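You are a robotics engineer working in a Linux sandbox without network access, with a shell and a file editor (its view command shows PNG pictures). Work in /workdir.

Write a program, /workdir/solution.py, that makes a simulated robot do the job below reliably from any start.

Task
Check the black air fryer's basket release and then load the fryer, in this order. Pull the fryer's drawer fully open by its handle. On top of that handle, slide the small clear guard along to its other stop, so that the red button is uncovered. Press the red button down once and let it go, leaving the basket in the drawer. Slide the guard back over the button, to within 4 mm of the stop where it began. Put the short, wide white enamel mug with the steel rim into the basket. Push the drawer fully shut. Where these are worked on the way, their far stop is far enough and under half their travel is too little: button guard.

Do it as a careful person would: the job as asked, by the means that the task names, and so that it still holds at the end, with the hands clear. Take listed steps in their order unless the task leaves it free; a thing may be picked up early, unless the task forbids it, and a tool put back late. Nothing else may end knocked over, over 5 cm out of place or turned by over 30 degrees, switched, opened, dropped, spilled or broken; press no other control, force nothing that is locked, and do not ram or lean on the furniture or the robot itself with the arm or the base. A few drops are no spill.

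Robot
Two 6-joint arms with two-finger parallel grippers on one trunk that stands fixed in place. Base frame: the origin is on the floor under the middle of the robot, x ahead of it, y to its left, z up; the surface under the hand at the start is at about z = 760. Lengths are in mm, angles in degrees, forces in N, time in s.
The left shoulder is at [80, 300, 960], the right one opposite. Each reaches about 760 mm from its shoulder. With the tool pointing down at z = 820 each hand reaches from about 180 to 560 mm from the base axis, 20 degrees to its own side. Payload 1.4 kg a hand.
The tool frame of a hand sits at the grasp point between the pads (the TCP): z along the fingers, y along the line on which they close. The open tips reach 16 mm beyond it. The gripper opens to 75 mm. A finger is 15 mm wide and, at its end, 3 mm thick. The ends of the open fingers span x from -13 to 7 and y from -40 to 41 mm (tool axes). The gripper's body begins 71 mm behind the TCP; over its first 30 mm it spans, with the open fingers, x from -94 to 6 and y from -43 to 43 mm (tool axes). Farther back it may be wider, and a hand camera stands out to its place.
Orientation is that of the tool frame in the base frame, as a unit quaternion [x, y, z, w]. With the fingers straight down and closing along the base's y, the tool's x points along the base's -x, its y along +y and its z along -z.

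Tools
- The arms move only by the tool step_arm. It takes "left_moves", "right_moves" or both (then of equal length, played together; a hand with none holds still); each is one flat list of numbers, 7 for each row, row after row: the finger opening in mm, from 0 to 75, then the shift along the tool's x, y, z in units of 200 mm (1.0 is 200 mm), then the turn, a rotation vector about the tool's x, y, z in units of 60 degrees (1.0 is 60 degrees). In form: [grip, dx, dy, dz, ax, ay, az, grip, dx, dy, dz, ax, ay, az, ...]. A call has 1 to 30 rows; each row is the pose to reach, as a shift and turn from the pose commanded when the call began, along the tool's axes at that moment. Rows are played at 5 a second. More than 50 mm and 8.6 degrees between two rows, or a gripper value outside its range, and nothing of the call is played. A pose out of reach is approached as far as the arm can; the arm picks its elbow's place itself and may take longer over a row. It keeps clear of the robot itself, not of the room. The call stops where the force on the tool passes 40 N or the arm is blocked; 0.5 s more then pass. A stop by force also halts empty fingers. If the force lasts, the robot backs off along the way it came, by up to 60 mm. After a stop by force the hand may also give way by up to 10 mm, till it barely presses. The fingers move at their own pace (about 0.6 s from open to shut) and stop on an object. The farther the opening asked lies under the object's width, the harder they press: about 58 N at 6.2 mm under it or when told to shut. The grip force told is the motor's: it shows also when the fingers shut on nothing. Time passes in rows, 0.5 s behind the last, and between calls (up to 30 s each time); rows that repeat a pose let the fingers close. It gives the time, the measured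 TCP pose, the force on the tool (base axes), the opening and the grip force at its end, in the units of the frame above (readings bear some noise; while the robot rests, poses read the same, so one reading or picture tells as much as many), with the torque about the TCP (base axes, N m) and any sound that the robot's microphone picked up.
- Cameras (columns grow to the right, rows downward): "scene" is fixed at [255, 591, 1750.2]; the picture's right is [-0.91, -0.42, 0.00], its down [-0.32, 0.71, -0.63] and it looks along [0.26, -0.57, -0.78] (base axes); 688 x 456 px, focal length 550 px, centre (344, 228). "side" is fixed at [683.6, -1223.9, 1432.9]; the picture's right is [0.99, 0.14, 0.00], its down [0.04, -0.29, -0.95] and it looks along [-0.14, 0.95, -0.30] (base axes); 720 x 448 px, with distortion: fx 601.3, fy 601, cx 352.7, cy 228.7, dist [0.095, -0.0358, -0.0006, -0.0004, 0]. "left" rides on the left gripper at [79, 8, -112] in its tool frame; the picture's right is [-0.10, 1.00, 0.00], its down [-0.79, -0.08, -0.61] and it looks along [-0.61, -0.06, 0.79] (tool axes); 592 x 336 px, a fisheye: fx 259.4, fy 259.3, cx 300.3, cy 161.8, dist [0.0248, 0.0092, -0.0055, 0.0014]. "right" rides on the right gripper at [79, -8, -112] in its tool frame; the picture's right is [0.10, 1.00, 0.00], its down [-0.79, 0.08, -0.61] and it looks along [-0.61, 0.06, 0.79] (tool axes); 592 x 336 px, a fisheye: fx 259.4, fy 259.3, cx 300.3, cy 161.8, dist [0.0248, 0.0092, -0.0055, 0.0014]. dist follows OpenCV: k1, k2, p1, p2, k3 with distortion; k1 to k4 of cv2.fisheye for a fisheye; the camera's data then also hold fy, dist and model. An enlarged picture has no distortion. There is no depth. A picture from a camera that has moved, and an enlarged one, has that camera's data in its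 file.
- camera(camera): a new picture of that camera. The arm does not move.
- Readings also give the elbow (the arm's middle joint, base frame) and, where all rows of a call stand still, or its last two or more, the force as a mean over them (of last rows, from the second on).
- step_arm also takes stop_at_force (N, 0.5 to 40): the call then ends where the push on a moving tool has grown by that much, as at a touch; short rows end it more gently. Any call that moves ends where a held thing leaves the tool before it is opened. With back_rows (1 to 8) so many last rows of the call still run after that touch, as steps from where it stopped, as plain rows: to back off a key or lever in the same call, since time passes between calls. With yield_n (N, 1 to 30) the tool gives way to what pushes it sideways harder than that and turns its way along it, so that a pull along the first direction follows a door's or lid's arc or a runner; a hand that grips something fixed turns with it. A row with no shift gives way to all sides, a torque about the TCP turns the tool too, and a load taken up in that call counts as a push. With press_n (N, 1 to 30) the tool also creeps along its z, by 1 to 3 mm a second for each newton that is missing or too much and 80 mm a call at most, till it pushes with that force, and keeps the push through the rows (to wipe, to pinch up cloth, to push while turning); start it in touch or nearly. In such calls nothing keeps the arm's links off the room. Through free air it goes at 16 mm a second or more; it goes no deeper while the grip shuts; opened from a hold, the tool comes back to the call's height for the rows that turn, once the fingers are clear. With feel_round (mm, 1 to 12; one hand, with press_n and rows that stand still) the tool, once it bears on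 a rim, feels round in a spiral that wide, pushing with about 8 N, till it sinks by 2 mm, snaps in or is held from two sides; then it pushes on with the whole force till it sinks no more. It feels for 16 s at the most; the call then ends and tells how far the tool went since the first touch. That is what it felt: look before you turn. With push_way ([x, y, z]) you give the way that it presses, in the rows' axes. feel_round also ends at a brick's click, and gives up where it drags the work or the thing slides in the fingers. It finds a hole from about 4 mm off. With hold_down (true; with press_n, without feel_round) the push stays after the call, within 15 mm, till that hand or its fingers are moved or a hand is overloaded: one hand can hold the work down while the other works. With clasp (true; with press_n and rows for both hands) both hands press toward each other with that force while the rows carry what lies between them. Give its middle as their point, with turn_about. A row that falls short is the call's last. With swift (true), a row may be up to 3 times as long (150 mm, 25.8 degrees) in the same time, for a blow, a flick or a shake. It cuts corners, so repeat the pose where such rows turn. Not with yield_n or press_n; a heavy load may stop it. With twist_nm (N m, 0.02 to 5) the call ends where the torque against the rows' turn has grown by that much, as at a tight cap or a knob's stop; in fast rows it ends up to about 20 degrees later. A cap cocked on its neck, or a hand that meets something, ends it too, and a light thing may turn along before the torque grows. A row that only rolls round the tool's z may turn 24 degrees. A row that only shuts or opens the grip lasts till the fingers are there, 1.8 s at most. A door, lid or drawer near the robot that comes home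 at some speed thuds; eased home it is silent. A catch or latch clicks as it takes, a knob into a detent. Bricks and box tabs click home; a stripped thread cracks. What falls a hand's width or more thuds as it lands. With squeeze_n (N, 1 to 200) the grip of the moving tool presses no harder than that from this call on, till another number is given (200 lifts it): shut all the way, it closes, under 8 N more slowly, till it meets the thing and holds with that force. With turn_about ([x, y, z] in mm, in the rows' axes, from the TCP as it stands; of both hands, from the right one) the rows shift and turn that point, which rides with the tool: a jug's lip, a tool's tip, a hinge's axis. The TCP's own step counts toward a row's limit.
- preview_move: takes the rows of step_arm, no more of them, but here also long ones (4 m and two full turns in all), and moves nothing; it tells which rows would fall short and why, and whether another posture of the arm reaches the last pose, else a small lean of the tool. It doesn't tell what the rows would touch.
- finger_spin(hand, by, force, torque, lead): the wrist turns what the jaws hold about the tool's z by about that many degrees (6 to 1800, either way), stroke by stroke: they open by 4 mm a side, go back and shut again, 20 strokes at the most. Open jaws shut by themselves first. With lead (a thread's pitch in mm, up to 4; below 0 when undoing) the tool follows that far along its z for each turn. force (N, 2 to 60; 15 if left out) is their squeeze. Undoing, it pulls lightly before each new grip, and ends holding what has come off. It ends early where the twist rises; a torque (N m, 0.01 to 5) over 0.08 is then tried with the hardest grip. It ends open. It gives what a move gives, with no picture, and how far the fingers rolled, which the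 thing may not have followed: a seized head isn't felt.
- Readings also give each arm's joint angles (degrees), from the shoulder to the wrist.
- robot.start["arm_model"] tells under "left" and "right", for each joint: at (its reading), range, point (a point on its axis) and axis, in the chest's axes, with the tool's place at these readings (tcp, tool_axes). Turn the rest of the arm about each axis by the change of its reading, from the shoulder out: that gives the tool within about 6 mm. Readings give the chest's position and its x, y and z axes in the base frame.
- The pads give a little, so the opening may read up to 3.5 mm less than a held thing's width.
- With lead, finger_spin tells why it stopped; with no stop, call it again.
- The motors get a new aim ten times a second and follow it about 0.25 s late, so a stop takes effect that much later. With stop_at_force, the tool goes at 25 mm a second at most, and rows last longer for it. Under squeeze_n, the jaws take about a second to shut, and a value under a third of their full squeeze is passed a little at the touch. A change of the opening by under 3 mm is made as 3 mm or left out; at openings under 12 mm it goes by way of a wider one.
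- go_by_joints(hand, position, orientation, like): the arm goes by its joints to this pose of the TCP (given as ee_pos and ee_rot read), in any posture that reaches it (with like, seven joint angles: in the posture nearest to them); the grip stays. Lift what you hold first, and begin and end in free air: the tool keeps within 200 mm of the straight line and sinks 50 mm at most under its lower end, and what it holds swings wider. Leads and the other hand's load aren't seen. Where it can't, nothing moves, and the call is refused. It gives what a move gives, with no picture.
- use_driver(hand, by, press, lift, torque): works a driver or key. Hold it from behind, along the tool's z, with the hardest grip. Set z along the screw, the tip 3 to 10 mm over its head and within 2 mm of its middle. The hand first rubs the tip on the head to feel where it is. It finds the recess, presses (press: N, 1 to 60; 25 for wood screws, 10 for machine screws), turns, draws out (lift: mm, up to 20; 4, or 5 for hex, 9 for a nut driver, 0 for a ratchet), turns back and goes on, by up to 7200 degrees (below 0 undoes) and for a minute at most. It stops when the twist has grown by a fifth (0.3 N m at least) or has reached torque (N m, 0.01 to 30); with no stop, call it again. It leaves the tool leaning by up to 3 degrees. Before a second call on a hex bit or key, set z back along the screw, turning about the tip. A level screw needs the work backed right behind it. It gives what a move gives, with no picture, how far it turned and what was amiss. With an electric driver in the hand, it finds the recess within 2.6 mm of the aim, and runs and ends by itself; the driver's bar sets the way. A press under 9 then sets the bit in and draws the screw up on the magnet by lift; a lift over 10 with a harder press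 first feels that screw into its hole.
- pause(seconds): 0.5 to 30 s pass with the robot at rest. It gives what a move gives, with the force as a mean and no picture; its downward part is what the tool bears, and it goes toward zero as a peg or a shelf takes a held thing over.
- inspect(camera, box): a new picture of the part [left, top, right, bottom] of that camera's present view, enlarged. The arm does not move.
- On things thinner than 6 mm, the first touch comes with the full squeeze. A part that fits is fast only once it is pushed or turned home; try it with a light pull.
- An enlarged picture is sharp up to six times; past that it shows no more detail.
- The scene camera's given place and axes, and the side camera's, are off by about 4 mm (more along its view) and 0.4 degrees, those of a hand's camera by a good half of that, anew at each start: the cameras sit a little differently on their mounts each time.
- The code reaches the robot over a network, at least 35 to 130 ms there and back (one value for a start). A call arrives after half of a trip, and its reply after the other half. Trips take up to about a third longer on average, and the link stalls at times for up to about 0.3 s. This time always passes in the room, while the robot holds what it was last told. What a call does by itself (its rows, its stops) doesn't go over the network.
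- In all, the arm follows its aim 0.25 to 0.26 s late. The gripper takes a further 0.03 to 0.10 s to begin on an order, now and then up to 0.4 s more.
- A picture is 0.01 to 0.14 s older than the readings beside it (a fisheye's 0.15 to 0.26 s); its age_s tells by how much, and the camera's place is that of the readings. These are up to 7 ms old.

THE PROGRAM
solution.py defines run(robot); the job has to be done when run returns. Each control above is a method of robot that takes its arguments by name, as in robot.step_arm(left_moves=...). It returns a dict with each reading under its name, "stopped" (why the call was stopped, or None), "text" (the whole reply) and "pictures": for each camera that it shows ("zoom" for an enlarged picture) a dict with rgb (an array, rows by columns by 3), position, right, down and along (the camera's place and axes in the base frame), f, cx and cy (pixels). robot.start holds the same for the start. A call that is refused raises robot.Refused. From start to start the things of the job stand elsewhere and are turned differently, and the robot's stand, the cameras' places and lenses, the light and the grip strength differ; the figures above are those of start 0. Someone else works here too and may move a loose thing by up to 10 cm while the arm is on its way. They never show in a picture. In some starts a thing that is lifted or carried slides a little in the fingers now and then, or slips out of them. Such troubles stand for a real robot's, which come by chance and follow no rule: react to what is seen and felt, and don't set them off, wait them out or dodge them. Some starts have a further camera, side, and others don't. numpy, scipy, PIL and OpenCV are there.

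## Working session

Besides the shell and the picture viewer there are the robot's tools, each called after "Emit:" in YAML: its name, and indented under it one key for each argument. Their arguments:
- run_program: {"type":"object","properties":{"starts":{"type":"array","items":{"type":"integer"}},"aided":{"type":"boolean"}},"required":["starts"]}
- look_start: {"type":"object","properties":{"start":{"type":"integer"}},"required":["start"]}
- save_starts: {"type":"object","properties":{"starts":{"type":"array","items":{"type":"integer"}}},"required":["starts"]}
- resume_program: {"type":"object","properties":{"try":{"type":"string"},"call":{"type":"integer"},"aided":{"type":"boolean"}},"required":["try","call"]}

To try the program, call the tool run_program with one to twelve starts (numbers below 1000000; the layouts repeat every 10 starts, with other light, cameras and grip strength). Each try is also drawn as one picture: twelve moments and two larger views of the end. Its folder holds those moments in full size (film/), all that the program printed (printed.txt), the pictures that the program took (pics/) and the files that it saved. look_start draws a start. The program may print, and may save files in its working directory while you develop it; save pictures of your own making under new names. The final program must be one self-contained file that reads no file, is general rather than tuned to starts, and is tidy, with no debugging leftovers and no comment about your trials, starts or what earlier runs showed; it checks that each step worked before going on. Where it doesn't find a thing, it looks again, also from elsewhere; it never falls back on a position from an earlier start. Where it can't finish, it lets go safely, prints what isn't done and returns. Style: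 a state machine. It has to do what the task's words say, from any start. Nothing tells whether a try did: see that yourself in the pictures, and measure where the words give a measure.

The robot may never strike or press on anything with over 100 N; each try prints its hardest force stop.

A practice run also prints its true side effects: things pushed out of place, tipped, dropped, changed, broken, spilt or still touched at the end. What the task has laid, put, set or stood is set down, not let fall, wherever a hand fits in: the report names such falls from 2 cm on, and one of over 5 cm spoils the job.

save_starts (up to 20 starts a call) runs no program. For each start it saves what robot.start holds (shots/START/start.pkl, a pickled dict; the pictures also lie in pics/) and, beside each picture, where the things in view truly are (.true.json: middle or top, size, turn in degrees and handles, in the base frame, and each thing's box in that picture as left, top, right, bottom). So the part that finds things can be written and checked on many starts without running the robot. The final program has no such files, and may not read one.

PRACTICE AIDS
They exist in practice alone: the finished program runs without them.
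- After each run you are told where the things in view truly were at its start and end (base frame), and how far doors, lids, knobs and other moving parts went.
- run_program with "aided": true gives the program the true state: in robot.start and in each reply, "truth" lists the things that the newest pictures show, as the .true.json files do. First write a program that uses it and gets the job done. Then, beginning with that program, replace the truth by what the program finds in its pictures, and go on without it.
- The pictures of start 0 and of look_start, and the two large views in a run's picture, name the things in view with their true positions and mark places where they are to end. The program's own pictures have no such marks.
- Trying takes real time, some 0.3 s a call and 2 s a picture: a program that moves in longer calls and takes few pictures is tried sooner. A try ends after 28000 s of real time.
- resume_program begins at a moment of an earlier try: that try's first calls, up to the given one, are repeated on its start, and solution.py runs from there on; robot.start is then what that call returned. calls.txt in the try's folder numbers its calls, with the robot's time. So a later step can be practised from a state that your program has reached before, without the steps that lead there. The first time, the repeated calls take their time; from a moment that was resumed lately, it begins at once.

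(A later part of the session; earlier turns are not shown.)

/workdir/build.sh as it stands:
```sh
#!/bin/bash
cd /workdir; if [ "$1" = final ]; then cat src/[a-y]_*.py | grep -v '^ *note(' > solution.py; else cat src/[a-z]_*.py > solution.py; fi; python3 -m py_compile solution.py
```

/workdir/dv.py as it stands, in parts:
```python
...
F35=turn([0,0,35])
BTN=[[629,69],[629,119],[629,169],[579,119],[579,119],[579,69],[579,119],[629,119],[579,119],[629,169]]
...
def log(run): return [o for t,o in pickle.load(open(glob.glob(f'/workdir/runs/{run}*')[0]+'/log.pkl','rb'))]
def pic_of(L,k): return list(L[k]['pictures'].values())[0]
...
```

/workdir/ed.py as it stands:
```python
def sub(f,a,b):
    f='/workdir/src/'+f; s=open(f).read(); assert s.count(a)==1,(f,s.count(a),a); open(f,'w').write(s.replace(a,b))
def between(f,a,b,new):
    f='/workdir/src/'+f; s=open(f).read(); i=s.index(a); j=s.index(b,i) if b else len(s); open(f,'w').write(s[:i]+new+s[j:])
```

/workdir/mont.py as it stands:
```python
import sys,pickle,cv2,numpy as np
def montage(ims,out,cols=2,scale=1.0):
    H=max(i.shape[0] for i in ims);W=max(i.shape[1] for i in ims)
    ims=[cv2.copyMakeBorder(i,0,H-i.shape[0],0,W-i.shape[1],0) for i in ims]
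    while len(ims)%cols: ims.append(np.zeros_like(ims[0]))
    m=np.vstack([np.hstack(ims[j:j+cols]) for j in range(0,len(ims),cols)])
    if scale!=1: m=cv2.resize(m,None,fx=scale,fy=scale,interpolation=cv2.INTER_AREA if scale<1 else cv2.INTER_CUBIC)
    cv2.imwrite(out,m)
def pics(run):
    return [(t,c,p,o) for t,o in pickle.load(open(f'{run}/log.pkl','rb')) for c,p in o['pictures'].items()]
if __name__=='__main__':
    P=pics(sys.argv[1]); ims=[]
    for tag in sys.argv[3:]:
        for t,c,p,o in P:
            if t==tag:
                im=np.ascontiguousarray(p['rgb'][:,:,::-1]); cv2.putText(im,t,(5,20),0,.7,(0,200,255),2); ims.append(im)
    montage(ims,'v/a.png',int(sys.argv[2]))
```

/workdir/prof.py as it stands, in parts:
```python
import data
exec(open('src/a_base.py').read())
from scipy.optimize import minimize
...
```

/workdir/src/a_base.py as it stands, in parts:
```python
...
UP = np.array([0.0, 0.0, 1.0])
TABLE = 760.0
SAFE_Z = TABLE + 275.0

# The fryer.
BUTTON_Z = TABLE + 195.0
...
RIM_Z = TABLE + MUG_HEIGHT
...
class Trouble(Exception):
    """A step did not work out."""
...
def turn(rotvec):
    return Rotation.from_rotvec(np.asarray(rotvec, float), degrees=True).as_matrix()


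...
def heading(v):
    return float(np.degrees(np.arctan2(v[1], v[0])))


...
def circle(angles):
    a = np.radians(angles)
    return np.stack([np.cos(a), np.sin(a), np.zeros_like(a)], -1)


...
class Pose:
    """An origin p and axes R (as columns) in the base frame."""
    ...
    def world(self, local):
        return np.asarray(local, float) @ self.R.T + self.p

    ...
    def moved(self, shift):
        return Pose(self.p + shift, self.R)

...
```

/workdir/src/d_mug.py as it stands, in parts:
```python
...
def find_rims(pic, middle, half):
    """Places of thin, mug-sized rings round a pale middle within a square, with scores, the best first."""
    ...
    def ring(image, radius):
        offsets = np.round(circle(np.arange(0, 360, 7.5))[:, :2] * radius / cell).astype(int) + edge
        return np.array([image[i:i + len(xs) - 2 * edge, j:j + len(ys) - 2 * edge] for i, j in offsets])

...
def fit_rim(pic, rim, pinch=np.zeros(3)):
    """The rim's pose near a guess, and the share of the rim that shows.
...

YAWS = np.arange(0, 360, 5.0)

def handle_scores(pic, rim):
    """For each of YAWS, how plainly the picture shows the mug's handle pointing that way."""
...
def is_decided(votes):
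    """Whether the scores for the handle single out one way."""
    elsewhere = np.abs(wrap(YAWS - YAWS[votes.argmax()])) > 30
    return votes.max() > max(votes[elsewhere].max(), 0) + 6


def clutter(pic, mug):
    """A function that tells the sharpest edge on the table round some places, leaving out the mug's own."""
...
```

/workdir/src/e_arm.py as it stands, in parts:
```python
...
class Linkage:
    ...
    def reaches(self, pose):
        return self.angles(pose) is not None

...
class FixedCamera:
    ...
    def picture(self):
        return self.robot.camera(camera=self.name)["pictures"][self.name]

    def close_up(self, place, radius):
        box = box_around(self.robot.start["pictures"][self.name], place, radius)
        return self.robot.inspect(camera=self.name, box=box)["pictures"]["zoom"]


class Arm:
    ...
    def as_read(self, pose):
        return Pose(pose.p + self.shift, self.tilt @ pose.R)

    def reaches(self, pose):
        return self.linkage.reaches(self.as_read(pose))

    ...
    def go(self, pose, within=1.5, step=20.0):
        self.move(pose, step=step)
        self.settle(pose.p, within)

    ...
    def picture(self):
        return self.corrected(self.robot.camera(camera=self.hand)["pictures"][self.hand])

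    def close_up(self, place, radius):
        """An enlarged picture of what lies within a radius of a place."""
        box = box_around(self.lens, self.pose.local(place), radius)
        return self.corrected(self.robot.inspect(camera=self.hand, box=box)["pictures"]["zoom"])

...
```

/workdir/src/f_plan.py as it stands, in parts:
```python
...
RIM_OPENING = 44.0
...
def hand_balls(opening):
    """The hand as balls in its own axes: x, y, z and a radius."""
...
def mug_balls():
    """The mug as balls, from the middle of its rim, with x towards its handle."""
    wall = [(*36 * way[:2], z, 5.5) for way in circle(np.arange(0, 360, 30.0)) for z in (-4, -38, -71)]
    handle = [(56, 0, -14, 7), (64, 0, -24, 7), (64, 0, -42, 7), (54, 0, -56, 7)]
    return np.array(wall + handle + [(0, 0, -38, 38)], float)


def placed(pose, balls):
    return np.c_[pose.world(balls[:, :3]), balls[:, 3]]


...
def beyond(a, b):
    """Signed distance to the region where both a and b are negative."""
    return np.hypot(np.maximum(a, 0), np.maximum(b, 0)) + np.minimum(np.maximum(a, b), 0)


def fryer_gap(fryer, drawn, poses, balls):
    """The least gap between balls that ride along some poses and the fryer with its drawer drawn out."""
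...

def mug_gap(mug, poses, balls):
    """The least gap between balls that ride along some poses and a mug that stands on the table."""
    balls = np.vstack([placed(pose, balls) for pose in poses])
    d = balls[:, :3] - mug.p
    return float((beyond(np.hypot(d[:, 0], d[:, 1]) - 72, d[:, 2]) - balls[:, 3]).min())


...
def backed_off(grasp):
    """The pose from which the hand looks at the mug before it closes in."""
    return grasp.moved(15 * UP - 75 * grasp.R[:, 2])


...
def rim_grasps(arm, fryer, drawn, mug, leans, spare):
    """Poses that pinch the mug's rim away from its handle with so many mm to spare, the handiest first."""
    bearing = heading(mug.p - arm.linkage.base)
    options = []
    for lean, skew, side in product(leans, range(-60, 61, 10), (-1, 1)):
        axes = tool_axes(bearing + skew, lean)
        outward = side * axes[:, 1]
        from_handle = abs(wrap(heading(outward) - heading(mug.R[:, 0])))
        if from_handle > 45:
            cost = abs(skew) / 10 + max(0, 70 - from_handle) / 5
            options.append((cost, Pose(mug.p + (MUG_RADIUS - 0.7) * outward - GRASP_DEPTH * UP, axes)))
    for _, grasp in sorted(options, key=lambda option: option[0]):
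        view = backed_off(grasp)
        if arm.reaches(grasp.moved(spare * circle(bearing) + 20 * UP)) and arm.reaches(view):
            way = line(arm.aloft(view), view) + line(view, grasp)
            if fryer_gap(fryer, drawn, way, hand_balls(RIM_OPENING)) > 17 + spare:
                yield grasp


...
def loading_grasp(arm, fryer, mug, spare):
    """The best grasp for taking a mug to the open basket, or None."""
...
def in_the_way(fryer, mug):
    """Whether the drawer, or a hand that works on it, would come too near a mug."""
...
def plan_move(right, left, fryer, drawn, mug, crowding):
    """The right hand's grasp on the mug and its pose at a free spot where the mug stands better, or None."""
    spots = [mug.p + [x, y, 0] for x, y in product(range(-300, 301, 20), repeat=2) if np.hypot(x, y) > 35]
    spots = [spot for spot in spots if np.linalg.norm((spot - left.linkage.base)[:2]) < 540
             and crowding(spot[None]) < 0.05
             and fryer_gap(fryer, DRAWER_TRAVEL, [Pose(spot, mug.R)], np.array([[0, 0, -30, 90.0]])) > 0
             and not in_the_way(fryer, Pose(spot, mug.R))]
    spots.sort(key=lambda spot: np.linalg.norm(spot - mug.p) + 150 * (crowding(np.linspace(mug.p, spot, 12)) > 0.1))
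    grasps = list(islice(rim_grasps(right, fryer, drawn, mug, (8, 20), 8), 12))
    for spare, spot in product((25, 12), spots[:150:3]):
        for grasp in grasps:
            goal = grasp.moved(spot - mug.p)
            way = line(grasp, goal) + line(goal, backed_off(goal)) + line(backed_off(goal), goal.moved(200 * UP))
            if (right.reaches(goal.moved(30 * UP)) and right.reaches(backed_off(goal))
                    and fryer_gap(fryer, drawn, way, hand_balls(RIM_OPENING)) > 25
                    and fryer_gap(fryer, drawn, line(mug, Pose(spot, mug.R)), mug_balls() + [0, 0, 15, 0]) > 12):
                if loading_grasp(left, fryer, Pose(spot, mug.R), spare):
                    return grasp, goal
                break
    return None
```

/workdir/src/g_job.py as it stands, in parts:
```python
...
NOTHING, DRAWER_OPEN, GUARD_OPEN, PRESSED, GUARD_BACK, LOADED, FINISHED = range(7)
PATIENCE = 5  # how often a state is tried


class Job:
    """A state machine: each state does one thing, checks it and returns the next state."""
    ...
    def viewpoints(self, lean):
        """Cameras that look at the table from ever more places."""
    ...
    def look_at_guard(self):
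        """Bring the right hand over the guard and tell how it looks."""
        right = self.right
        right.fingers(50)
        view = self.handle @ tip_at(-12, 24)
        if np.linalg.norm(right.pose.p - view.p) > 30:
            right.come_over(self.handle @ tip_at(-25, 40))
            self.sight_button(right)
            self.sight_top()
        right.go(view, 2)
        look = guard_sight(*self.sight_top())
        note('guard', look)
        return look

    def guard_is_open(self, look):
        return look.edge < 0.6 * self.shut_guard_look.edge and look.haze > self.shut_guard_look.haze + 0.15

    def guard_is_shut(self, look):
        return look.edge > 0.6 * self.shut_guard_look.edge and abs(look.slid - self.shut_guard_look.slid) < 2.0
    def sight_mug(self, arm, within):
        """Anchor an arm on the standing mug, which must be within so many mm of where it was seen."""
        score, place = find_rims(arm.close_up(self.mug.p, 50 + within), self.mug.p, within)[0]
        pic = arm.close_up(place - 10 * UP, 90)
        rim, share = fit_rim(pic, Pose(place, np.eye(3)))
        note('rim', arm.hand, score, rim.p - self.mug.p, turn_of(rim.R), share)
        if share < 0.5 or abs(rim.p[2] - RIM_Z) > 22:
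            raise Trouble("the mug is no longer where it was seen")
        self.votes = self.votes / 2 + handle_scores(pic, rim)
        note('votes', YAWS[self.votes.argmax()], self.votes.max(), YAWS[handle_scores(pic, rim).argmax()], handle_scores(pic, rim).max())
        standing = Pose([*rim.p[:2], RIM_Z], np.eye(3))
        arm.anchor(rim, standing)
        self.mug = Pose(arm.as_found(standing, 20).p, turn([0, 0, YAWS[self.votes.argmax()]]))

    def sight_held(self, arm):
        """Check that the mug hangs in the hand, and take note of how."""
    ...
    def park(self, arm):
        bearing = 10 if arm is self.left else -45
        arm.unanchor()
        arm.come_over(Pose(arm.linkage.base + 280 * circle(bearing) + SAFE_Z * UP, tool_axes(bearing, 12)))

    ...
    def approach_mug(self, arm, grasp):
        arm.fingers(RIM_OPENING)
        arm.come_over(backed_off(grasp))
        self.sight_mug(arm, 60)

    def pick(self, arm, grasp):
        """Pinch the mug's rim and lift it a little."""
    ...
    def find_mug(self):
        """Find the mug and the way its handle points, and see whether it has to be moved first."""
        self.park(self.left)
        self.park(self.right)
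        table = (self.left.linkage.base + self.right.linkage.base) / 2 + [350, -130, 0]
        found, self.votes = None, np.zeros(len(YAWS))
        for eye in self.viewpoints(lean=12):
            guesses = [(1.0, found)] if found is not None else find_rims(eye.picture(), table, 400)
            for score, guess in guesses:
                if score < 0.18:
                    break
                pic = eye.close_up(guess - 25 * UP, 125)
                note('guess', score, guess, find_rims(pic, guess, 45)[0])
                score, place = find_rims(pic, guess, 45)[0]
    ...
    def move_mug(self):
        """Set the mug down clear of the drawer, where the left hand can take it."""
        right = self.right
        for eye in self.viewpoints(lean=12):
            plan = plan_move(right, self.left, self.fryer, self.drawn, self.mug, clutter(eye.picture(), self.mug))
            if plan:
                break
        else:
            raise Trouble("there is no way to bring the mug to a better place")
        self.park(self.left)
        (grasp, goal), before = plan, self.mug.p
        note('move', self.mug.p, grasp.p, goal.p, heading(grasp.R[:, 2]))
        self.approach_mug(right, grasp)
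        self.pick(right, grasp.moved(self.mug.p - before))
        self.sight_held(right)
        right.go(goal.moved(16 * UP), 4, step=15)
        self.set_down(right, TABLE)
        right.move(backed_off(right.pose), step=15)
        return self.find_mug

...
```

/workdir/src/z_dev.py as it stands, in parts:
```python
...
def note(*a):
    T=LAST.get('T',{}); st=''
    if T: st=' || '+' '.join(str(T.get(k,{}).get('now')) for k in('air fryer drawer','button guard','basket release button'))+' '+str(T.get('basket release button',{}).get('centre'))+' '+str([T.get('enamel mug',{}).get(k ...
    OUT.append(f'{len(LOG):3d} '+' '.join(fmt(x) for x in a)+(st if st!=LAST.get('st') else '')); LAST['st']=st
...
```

```bash
cd /workdir && cp v/d_mug_old.py src/d_mug.py && cat > t_rim2.py <<'E'
from dv import *
def things(o):
    t=o.get('truth') or []
    return {x['name']:x for x in (t if isinstance(t,list) else t['things'])}
for run in sorted(glob.glob('runs/01[678]*')):
    L=[o for t,o in pickle.load(open(run+'/log.pkl','rb'))]; T={}; n=0
    for k,o in enumerate(L):
        T.update(things(o))
        if k and 'zoom' in o.get('pictures',{}) and 'find_mug' in o['stack'][:3] and (o['args']['camera'] in('scene','side')) :
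            m=T['enamel mug']; t=np.r_[m['centre'][:2],RIM_Z]-14.5*circle(m['yaw'])
            p=pic_of(L,k); s=''
            for sc,q in find_rims(p,t,90):
                r,sh=fit_rim(p,Pose(q,np.eye(3)))
                s+=f" | {'T' if np.linalg.norm(q-t)<25 else 'f'} {sc:.2f} {sh:.2f} {r.p[2]-RIM_Z:4.0f}"
            print(run[5:],k,o['args']['camera'],s); n+=1
            if n>(6 if '3155' in run else 1): break
E
python3 t_rim2.py
```

```text
016_start100 11 scene  | T 0.51 0.90   41 | f 0.47 0.59  -30 | f 0.13 0.12   15
016_start100 12 side  | T 0.51 0.80   14 | f 0.37 0.57  -27 | f 0.15 0.18    2
016_start102 13 scene  | T 0.56 0.99   47 | f 0.50 0.66  -21 | f 0.15 0.24  -27
016_start102 193 scene  | T 0.56 0.98   46 | f 0.50 0.65  -22 | f 0.14 0.26  -27
016_start105 11 scene  | T 0.60 0.93   48 | f 0.40 0.54  -28 | f 0.12 0.13    4
016_start105 46 scene  | T 0.60 0.94   51 | f 0.36 0.53  -26 | f 0.18 0.15    8
016_start107 12 scene  | T 0.51 0.75   33 | f 0.22 0.37  -41 | f 0.13 0.15   -4
016_start107 13 side  | T 0.75 1.00   31 | f 0.43 0.64  -10 | f 0.13 0.18  -19
017_start113 11 scene  | T 0.56 0.85   49 | f 0.44 0.65  -30 | f 0.13 0.15    3
017_start118 11 scene  | T 0.59 0.95   65 | f 0.43 0.58  -21 | f 0.14 0.11   -1
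017_start118 265 scene  | T 0.59 0.93   64 | f 0.45 0.53  -30 | f 0.14 0.14    0
017_start119 11 scene  | T 0.57 0.85   38 | f 0.14 0.15    7 | f 0.14 0.17  -18
017_start119 229 scene  | T 0.57 0.85   39 | f 0.13 0.14    6 | f 0.12 0.14   -4
017_start122 11 scene  | T 0.57 0.86   43 | f 0.42 0.53  -49 | f 0.16 0.17   15
017_start122 12 side  | T 0.27 0.82    8 | f 0.18 0.18    3 | f 0.11 0.14    0
017_start131 11 scene  | T 0.70 0.99   39 | f 0.41 0.56  -30 | f 0.12 0.12    5
017_start131 47 scene  | T 0.69 0.99   38 | f 0.42 0.54  -33 | f 0.12 0.12    1
018_start113 11 scene  | T 0.56 0.85   50 | f 0.44 0.66  -30 | f 0.13 0.15    4
018_start113 167 scene  | T 0.56 0.85   47 | f 0.43 0.63  -31 | f 0.14 0.16    4
018_start131 11 scene  | T 0.70 0.99   39 | f 0.41 0.57  -30 | f 0.12 0.12    6
018_start131 46 scene  | T 0.59 0.98   37 | f 0.44 0.60  -24 | f 0.12 0.12   26
018_start2044 11 scene  | f 0.00 0.00    0 | f 0.00 0.00    0 | f 0.00 0.00    0
018_start2044 13 side  | T 0.62 0.97   29 | f 0.41 0.58  -21 | f 0.16 0.16   -1
018_start3155 11 scene  | T 0.71 0.99   37 | f 0.46 0.58  -28 | f 0.13 0.12    2
018_start3155 12 side  | T 0.76 0.99   42 | f 0.11 0.51   34 | f 0.11 0.12   -6
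018_start3155 46 scene  | T 0.65 1.00   39 | f 0.45 0.56  -37 | f 0.12 0.12    1
018_start3155 212 scene  | T 0.66 1.00   40 | f 0.45 0.55  -37 | f 0.14 0.13  -11
018_start3155 248 scene  | f 0.48 0.56  -34 | T 0.40 0.70   47 | f 0.15 0.19    4
018_start3155 249 side  | T 0.49 0.86   26 | f 0.18 0.19    1 | f 0.12 0.13   -3
018_start3155 316 scene  | f 0.49 0.55  -26 | T 0.35 0.71   18 | f 0.12 0.10    1
018_start4266 11 scene  | T 0.69 0.93   43 | f 0.19 0.66  -32 | f 0.12 0.12   -1
018_start4266 47 scene  | T 0.68 0.96   45 | f 0.38 0.63  -28 | f 0.13 0.11    8
```

```bash
cd /workdir && python3 - <<'E'
from ed import *
sub('d_mug.py','''YAWS = np.arange''','''def steel_rim(pic, guess):
    """The share of steel that shows on the likeliest rim near a guess, and its place; the mug's foot makes a ring too."""
    rings = [(fit_rim(pic, Pose(place, np.eye(3)))[1], place) for score, place in find_rims(pic, guess, 80) if score > 0.24]
    return max(rings, key=lambda ring: ring[0], default=(0.0, guess))


YAWS = np.arange''')
sub('f_plan.py','''def mug_gap(''','''def stand_gap(pose, balls):
    """The least gap between balls at a pose and the robot's own stand, a slab that bears the arms' pillars."""
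    x, y, z, r = placed(pose, balls).T
    return float((np.minimum(beyond(x - STAND_X, z - STAND_Z), np.hypot(x - 60, np.abs(y) - 300) - 45) - r).min())


def mug_gap(''')
sub('f_plan.py','''        if arm.reaches(grasp.moved(spare * circle(bearing) + 20 * UP)) and arm.reaches(view):
''','''        clear = min(stand_gap(arm.as_read(pose), hand_balls(RIM_OPENING)) for pose in (grasp, view)) > 22 + spare
        if clear and arm.reaches(grasp.moved(spare * circle(bearing) + 20 * UP)) and arm.reaches(view):
''')
sub('f_plan.py','''right.reaches(goal.moved(30 * UP)) and right.reaches(backed_off(goal))
''','''right.reaches(goal.moved(30 * UP)) and right.reaches(backed_off(goal))
                    and min(stand_gap(pose, hand_balls(RIM_OPENING)) for pose in way) > 25
''')
sub('a_base.py','''SAFE_Z = TABLE + 275.0
''','''SAFE_Z = TABLE + 275.0
STAND_X, STAND_Z = 163.0, 865.0  # the front and the top of the robot's own stand
''')
sub('g_job.py','''        if share < 0.5 or abs(rim.p[2] - RIM_Z) > 22:''','''        if share < 0.5 or abs(rim.p[2] - RIM_Z) > 22 or np.abs(rim.p - self.mug.p)[:2].max() > within + 5:''')
between('g_job.py','''        found, self.votes = None''','''        self.park(self.left)
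        self.mug = Pose(found''','''        best, found, self.votes = 0.45, None, np.zeros(len(YAWS))
        for eye in self.viewpoints(lean=12):
            guesses = [(1.0, found)] if best > PLAIN_RIM else find_rims(eye.picture(), table, 400)
            for guess in [guess for score, guess in guesses if score > 0.18]:
                pic = eye.close_up(guess - 25 * UP, 135)
                share, place = steel_rim(pic, guess)
                note('guess', guess, share, place)
                same = found is not None and np.linalg.norm(place - found) < 35
                if best < min(share, PLAIN_RIM):
                    best, found, self.votes, same = share, place, self.votes * same, True
                if same and share > 0.45:
                    self.votes += handle_scores(pic, Pose(place, np.eye(3)))
                    note('votes', YAWS[self.votes.argmax()], self.votes.max(), is_decided(self.votes))
                if best > PLAIN_RIM:
                    break
            if best > PLAIN_RIM and (is_decided(self.votes) or eye is self.left):
                break
        if found is None:
            raise Trouble("the mug was not found")
''')
sub('g_job.py','''PATIENCE = 5  # how often a state is tried
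''','''PATIENCE = 5  # how often a state is tried
PLAIN_RIM = 0.68  # a ring that shows this share of steel is surely the mug's rim
''')
between('g_job.py','''        right = self.right
        for eye in self.viewpoints(lean=12):
            plan =''','''        self.sight_held(right)
        right.go(goal''','''        right = self.right
        self.park(right)
        for eye in self.viewpoints(lean=12):
            plan = plan_move(right, self.left, self.fryer, self.drawn, self.mug, clutter(eye.picture(), self.mug))
            if plan:
                break
        else:
            raise Trouble("there is no way to bring the mug to a better place")
        self.park(self.left)
        (grasp, goal), before = plan, self.mug.p
        note('move', self.mug.p, grasp.p, goal.p, heading(grasp.R[:, 2]))
        self.approach_mug(right, grasp)
        if np.linalg.norm(self.mug.p - before) > 25:
            return self.move_mug
        self.pick(right, grasp.moved(self.mug.p - before))
''')
E
cat > t_plan2.py <<'E'
from dv import *
class R: pass
r=R(); r.start=pickle.load(open('shots/0/start.pkl','rb')); J=Job(r)
rng=np.random.default_rng(int(sys.argv[1]))
for n in range(int(sys.argv[2])):
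    i=rng.integers(10)
    F=Pose(np.r_[BTN[i],955],F35); drawn=235*(n%3>0)
    while 1:
        mug=Pose([rng.uniform(205,250),rng.uniform(-320,-80),RIM_Z],turn([0,0,rng.uniform(0,360)]))
        if fryer_gap(F,drawn,[mug],mug_balls())>3 and (mug.world([70,0,0])[0]>165): break
    t=time.time(); gr=loading_grasp(J.left,F,mug,8); t1=time.time()-t
    s=f'{i} {drawn} {mug.p[:2].round()} {heading(mug.R[:,0]):.0f} inway {in_the_way(F,mug)} grasp {gr and round(heading(gr.R[:,2]))} {t1:.1f}s'
    if gr is None or (in_the_way(F,mug) and not drawn):
        t=time.time(); pl=plan_move(J.right,J.left,F,drawn,mug,lambda p:float(p[:,0].min()<min(225,mug.p[0]-1)))
        s+=f' | move {pl and (mug.p+pl[1].p-pl[0].p)[:2].round()} {pl and round(heading(pl[0].R[:,2]))} {time.time()-t:.1f}s'
    print(s,flush=True)
E
python3 t_plan.py plain > v/p1.txt & python3 t_plan2.py 0 16; wait; cat v/p1.txt
```

```text
8 0 [ 217. -310.] 6 inway False grasp None 0.0s | move [ 297. -170.] 16 1.3s
6 235 [ 242. -101.] -142 inway False grasp -56 0.4s
9 235 [229. -96.] -66 inway False grasp -67 3.0s
7 0 [ 205. -114.] 12 inway False grasp None 0.0s | move [225. -34.] 32 0.8s
7 235 [ 218. -219.] 10 inway False grasp None 0.0s | move [ 298. -179.] 7 2.9s
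7 235 [ 211. -159.] -127 inway False grasp -102 3.4s
2 0 [222. -81.] -7 inway False grasp None 0.0s | move [282. -81.] 14 1.7s
6 235 [ 236. -164.] -112 inway False grasp -79 2.1s
7 235 [ 219. -203.] -40 inway False grasp -62 1.6s
3 0 [ 247. -234.] -154 inway False grasp -71 1.5s
2 235 [ 232. -239.] 141 inway False grasp -72 1.4s
3 235 [ 245. -265.] -136 inway False grasp None 0.1s | move [ 245. -205.] 1 1.1s
0 0 [ 242. -131.] 86 inway False grasp -67 4.0s
0 235 [ 244. -306.] 121 inway False grasp None 0.1s | move [ 244. -206.] 28 1.8s
5 235 [ 225. -129.] 83 inway False grasp -59 0.4s
1 0 [ 207. -223.] 71 inway False grasp -64 2.4s
0 [ 273. -223.] -27 inway False grasp -48 gap 15.6 4.4s
1 [ 448. -107.] 42 inway True grasp None gap None 0.3s | move [ 328. -167.] 2.9s
2 [ 283. -216.] -98 inway False grasp -77 gap 18.3 3.0s
3 [ 319. -229.] 35 inway False grasp -84 gap 10.5 0.7s
4 [ 356. -332.] 98 inway False grasp None gap None 0.1s | move [ 276. -192.] 1.6s
5 [ 387. -188.] 117 inway False grasp None gap None 0.2s | move [ 287. -188.] 0.5s
6 [ 329. -136.] 21 inway False grasp -28 gap 14.4 2.9s
7 [ 413. -167.] -108 inway False grasp None gap None 0.2s | move [ 353. -147.] 1.6s
8 [ 255. -172.] 146 inway False grasp -68 gap 10.5 2.5s
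9 [ 406. -158.] -159 inway False grasp -43 gap 10.5 2.0s
```

```bash
cd /workdir && ./build.sh
```

```text
(no output)
```

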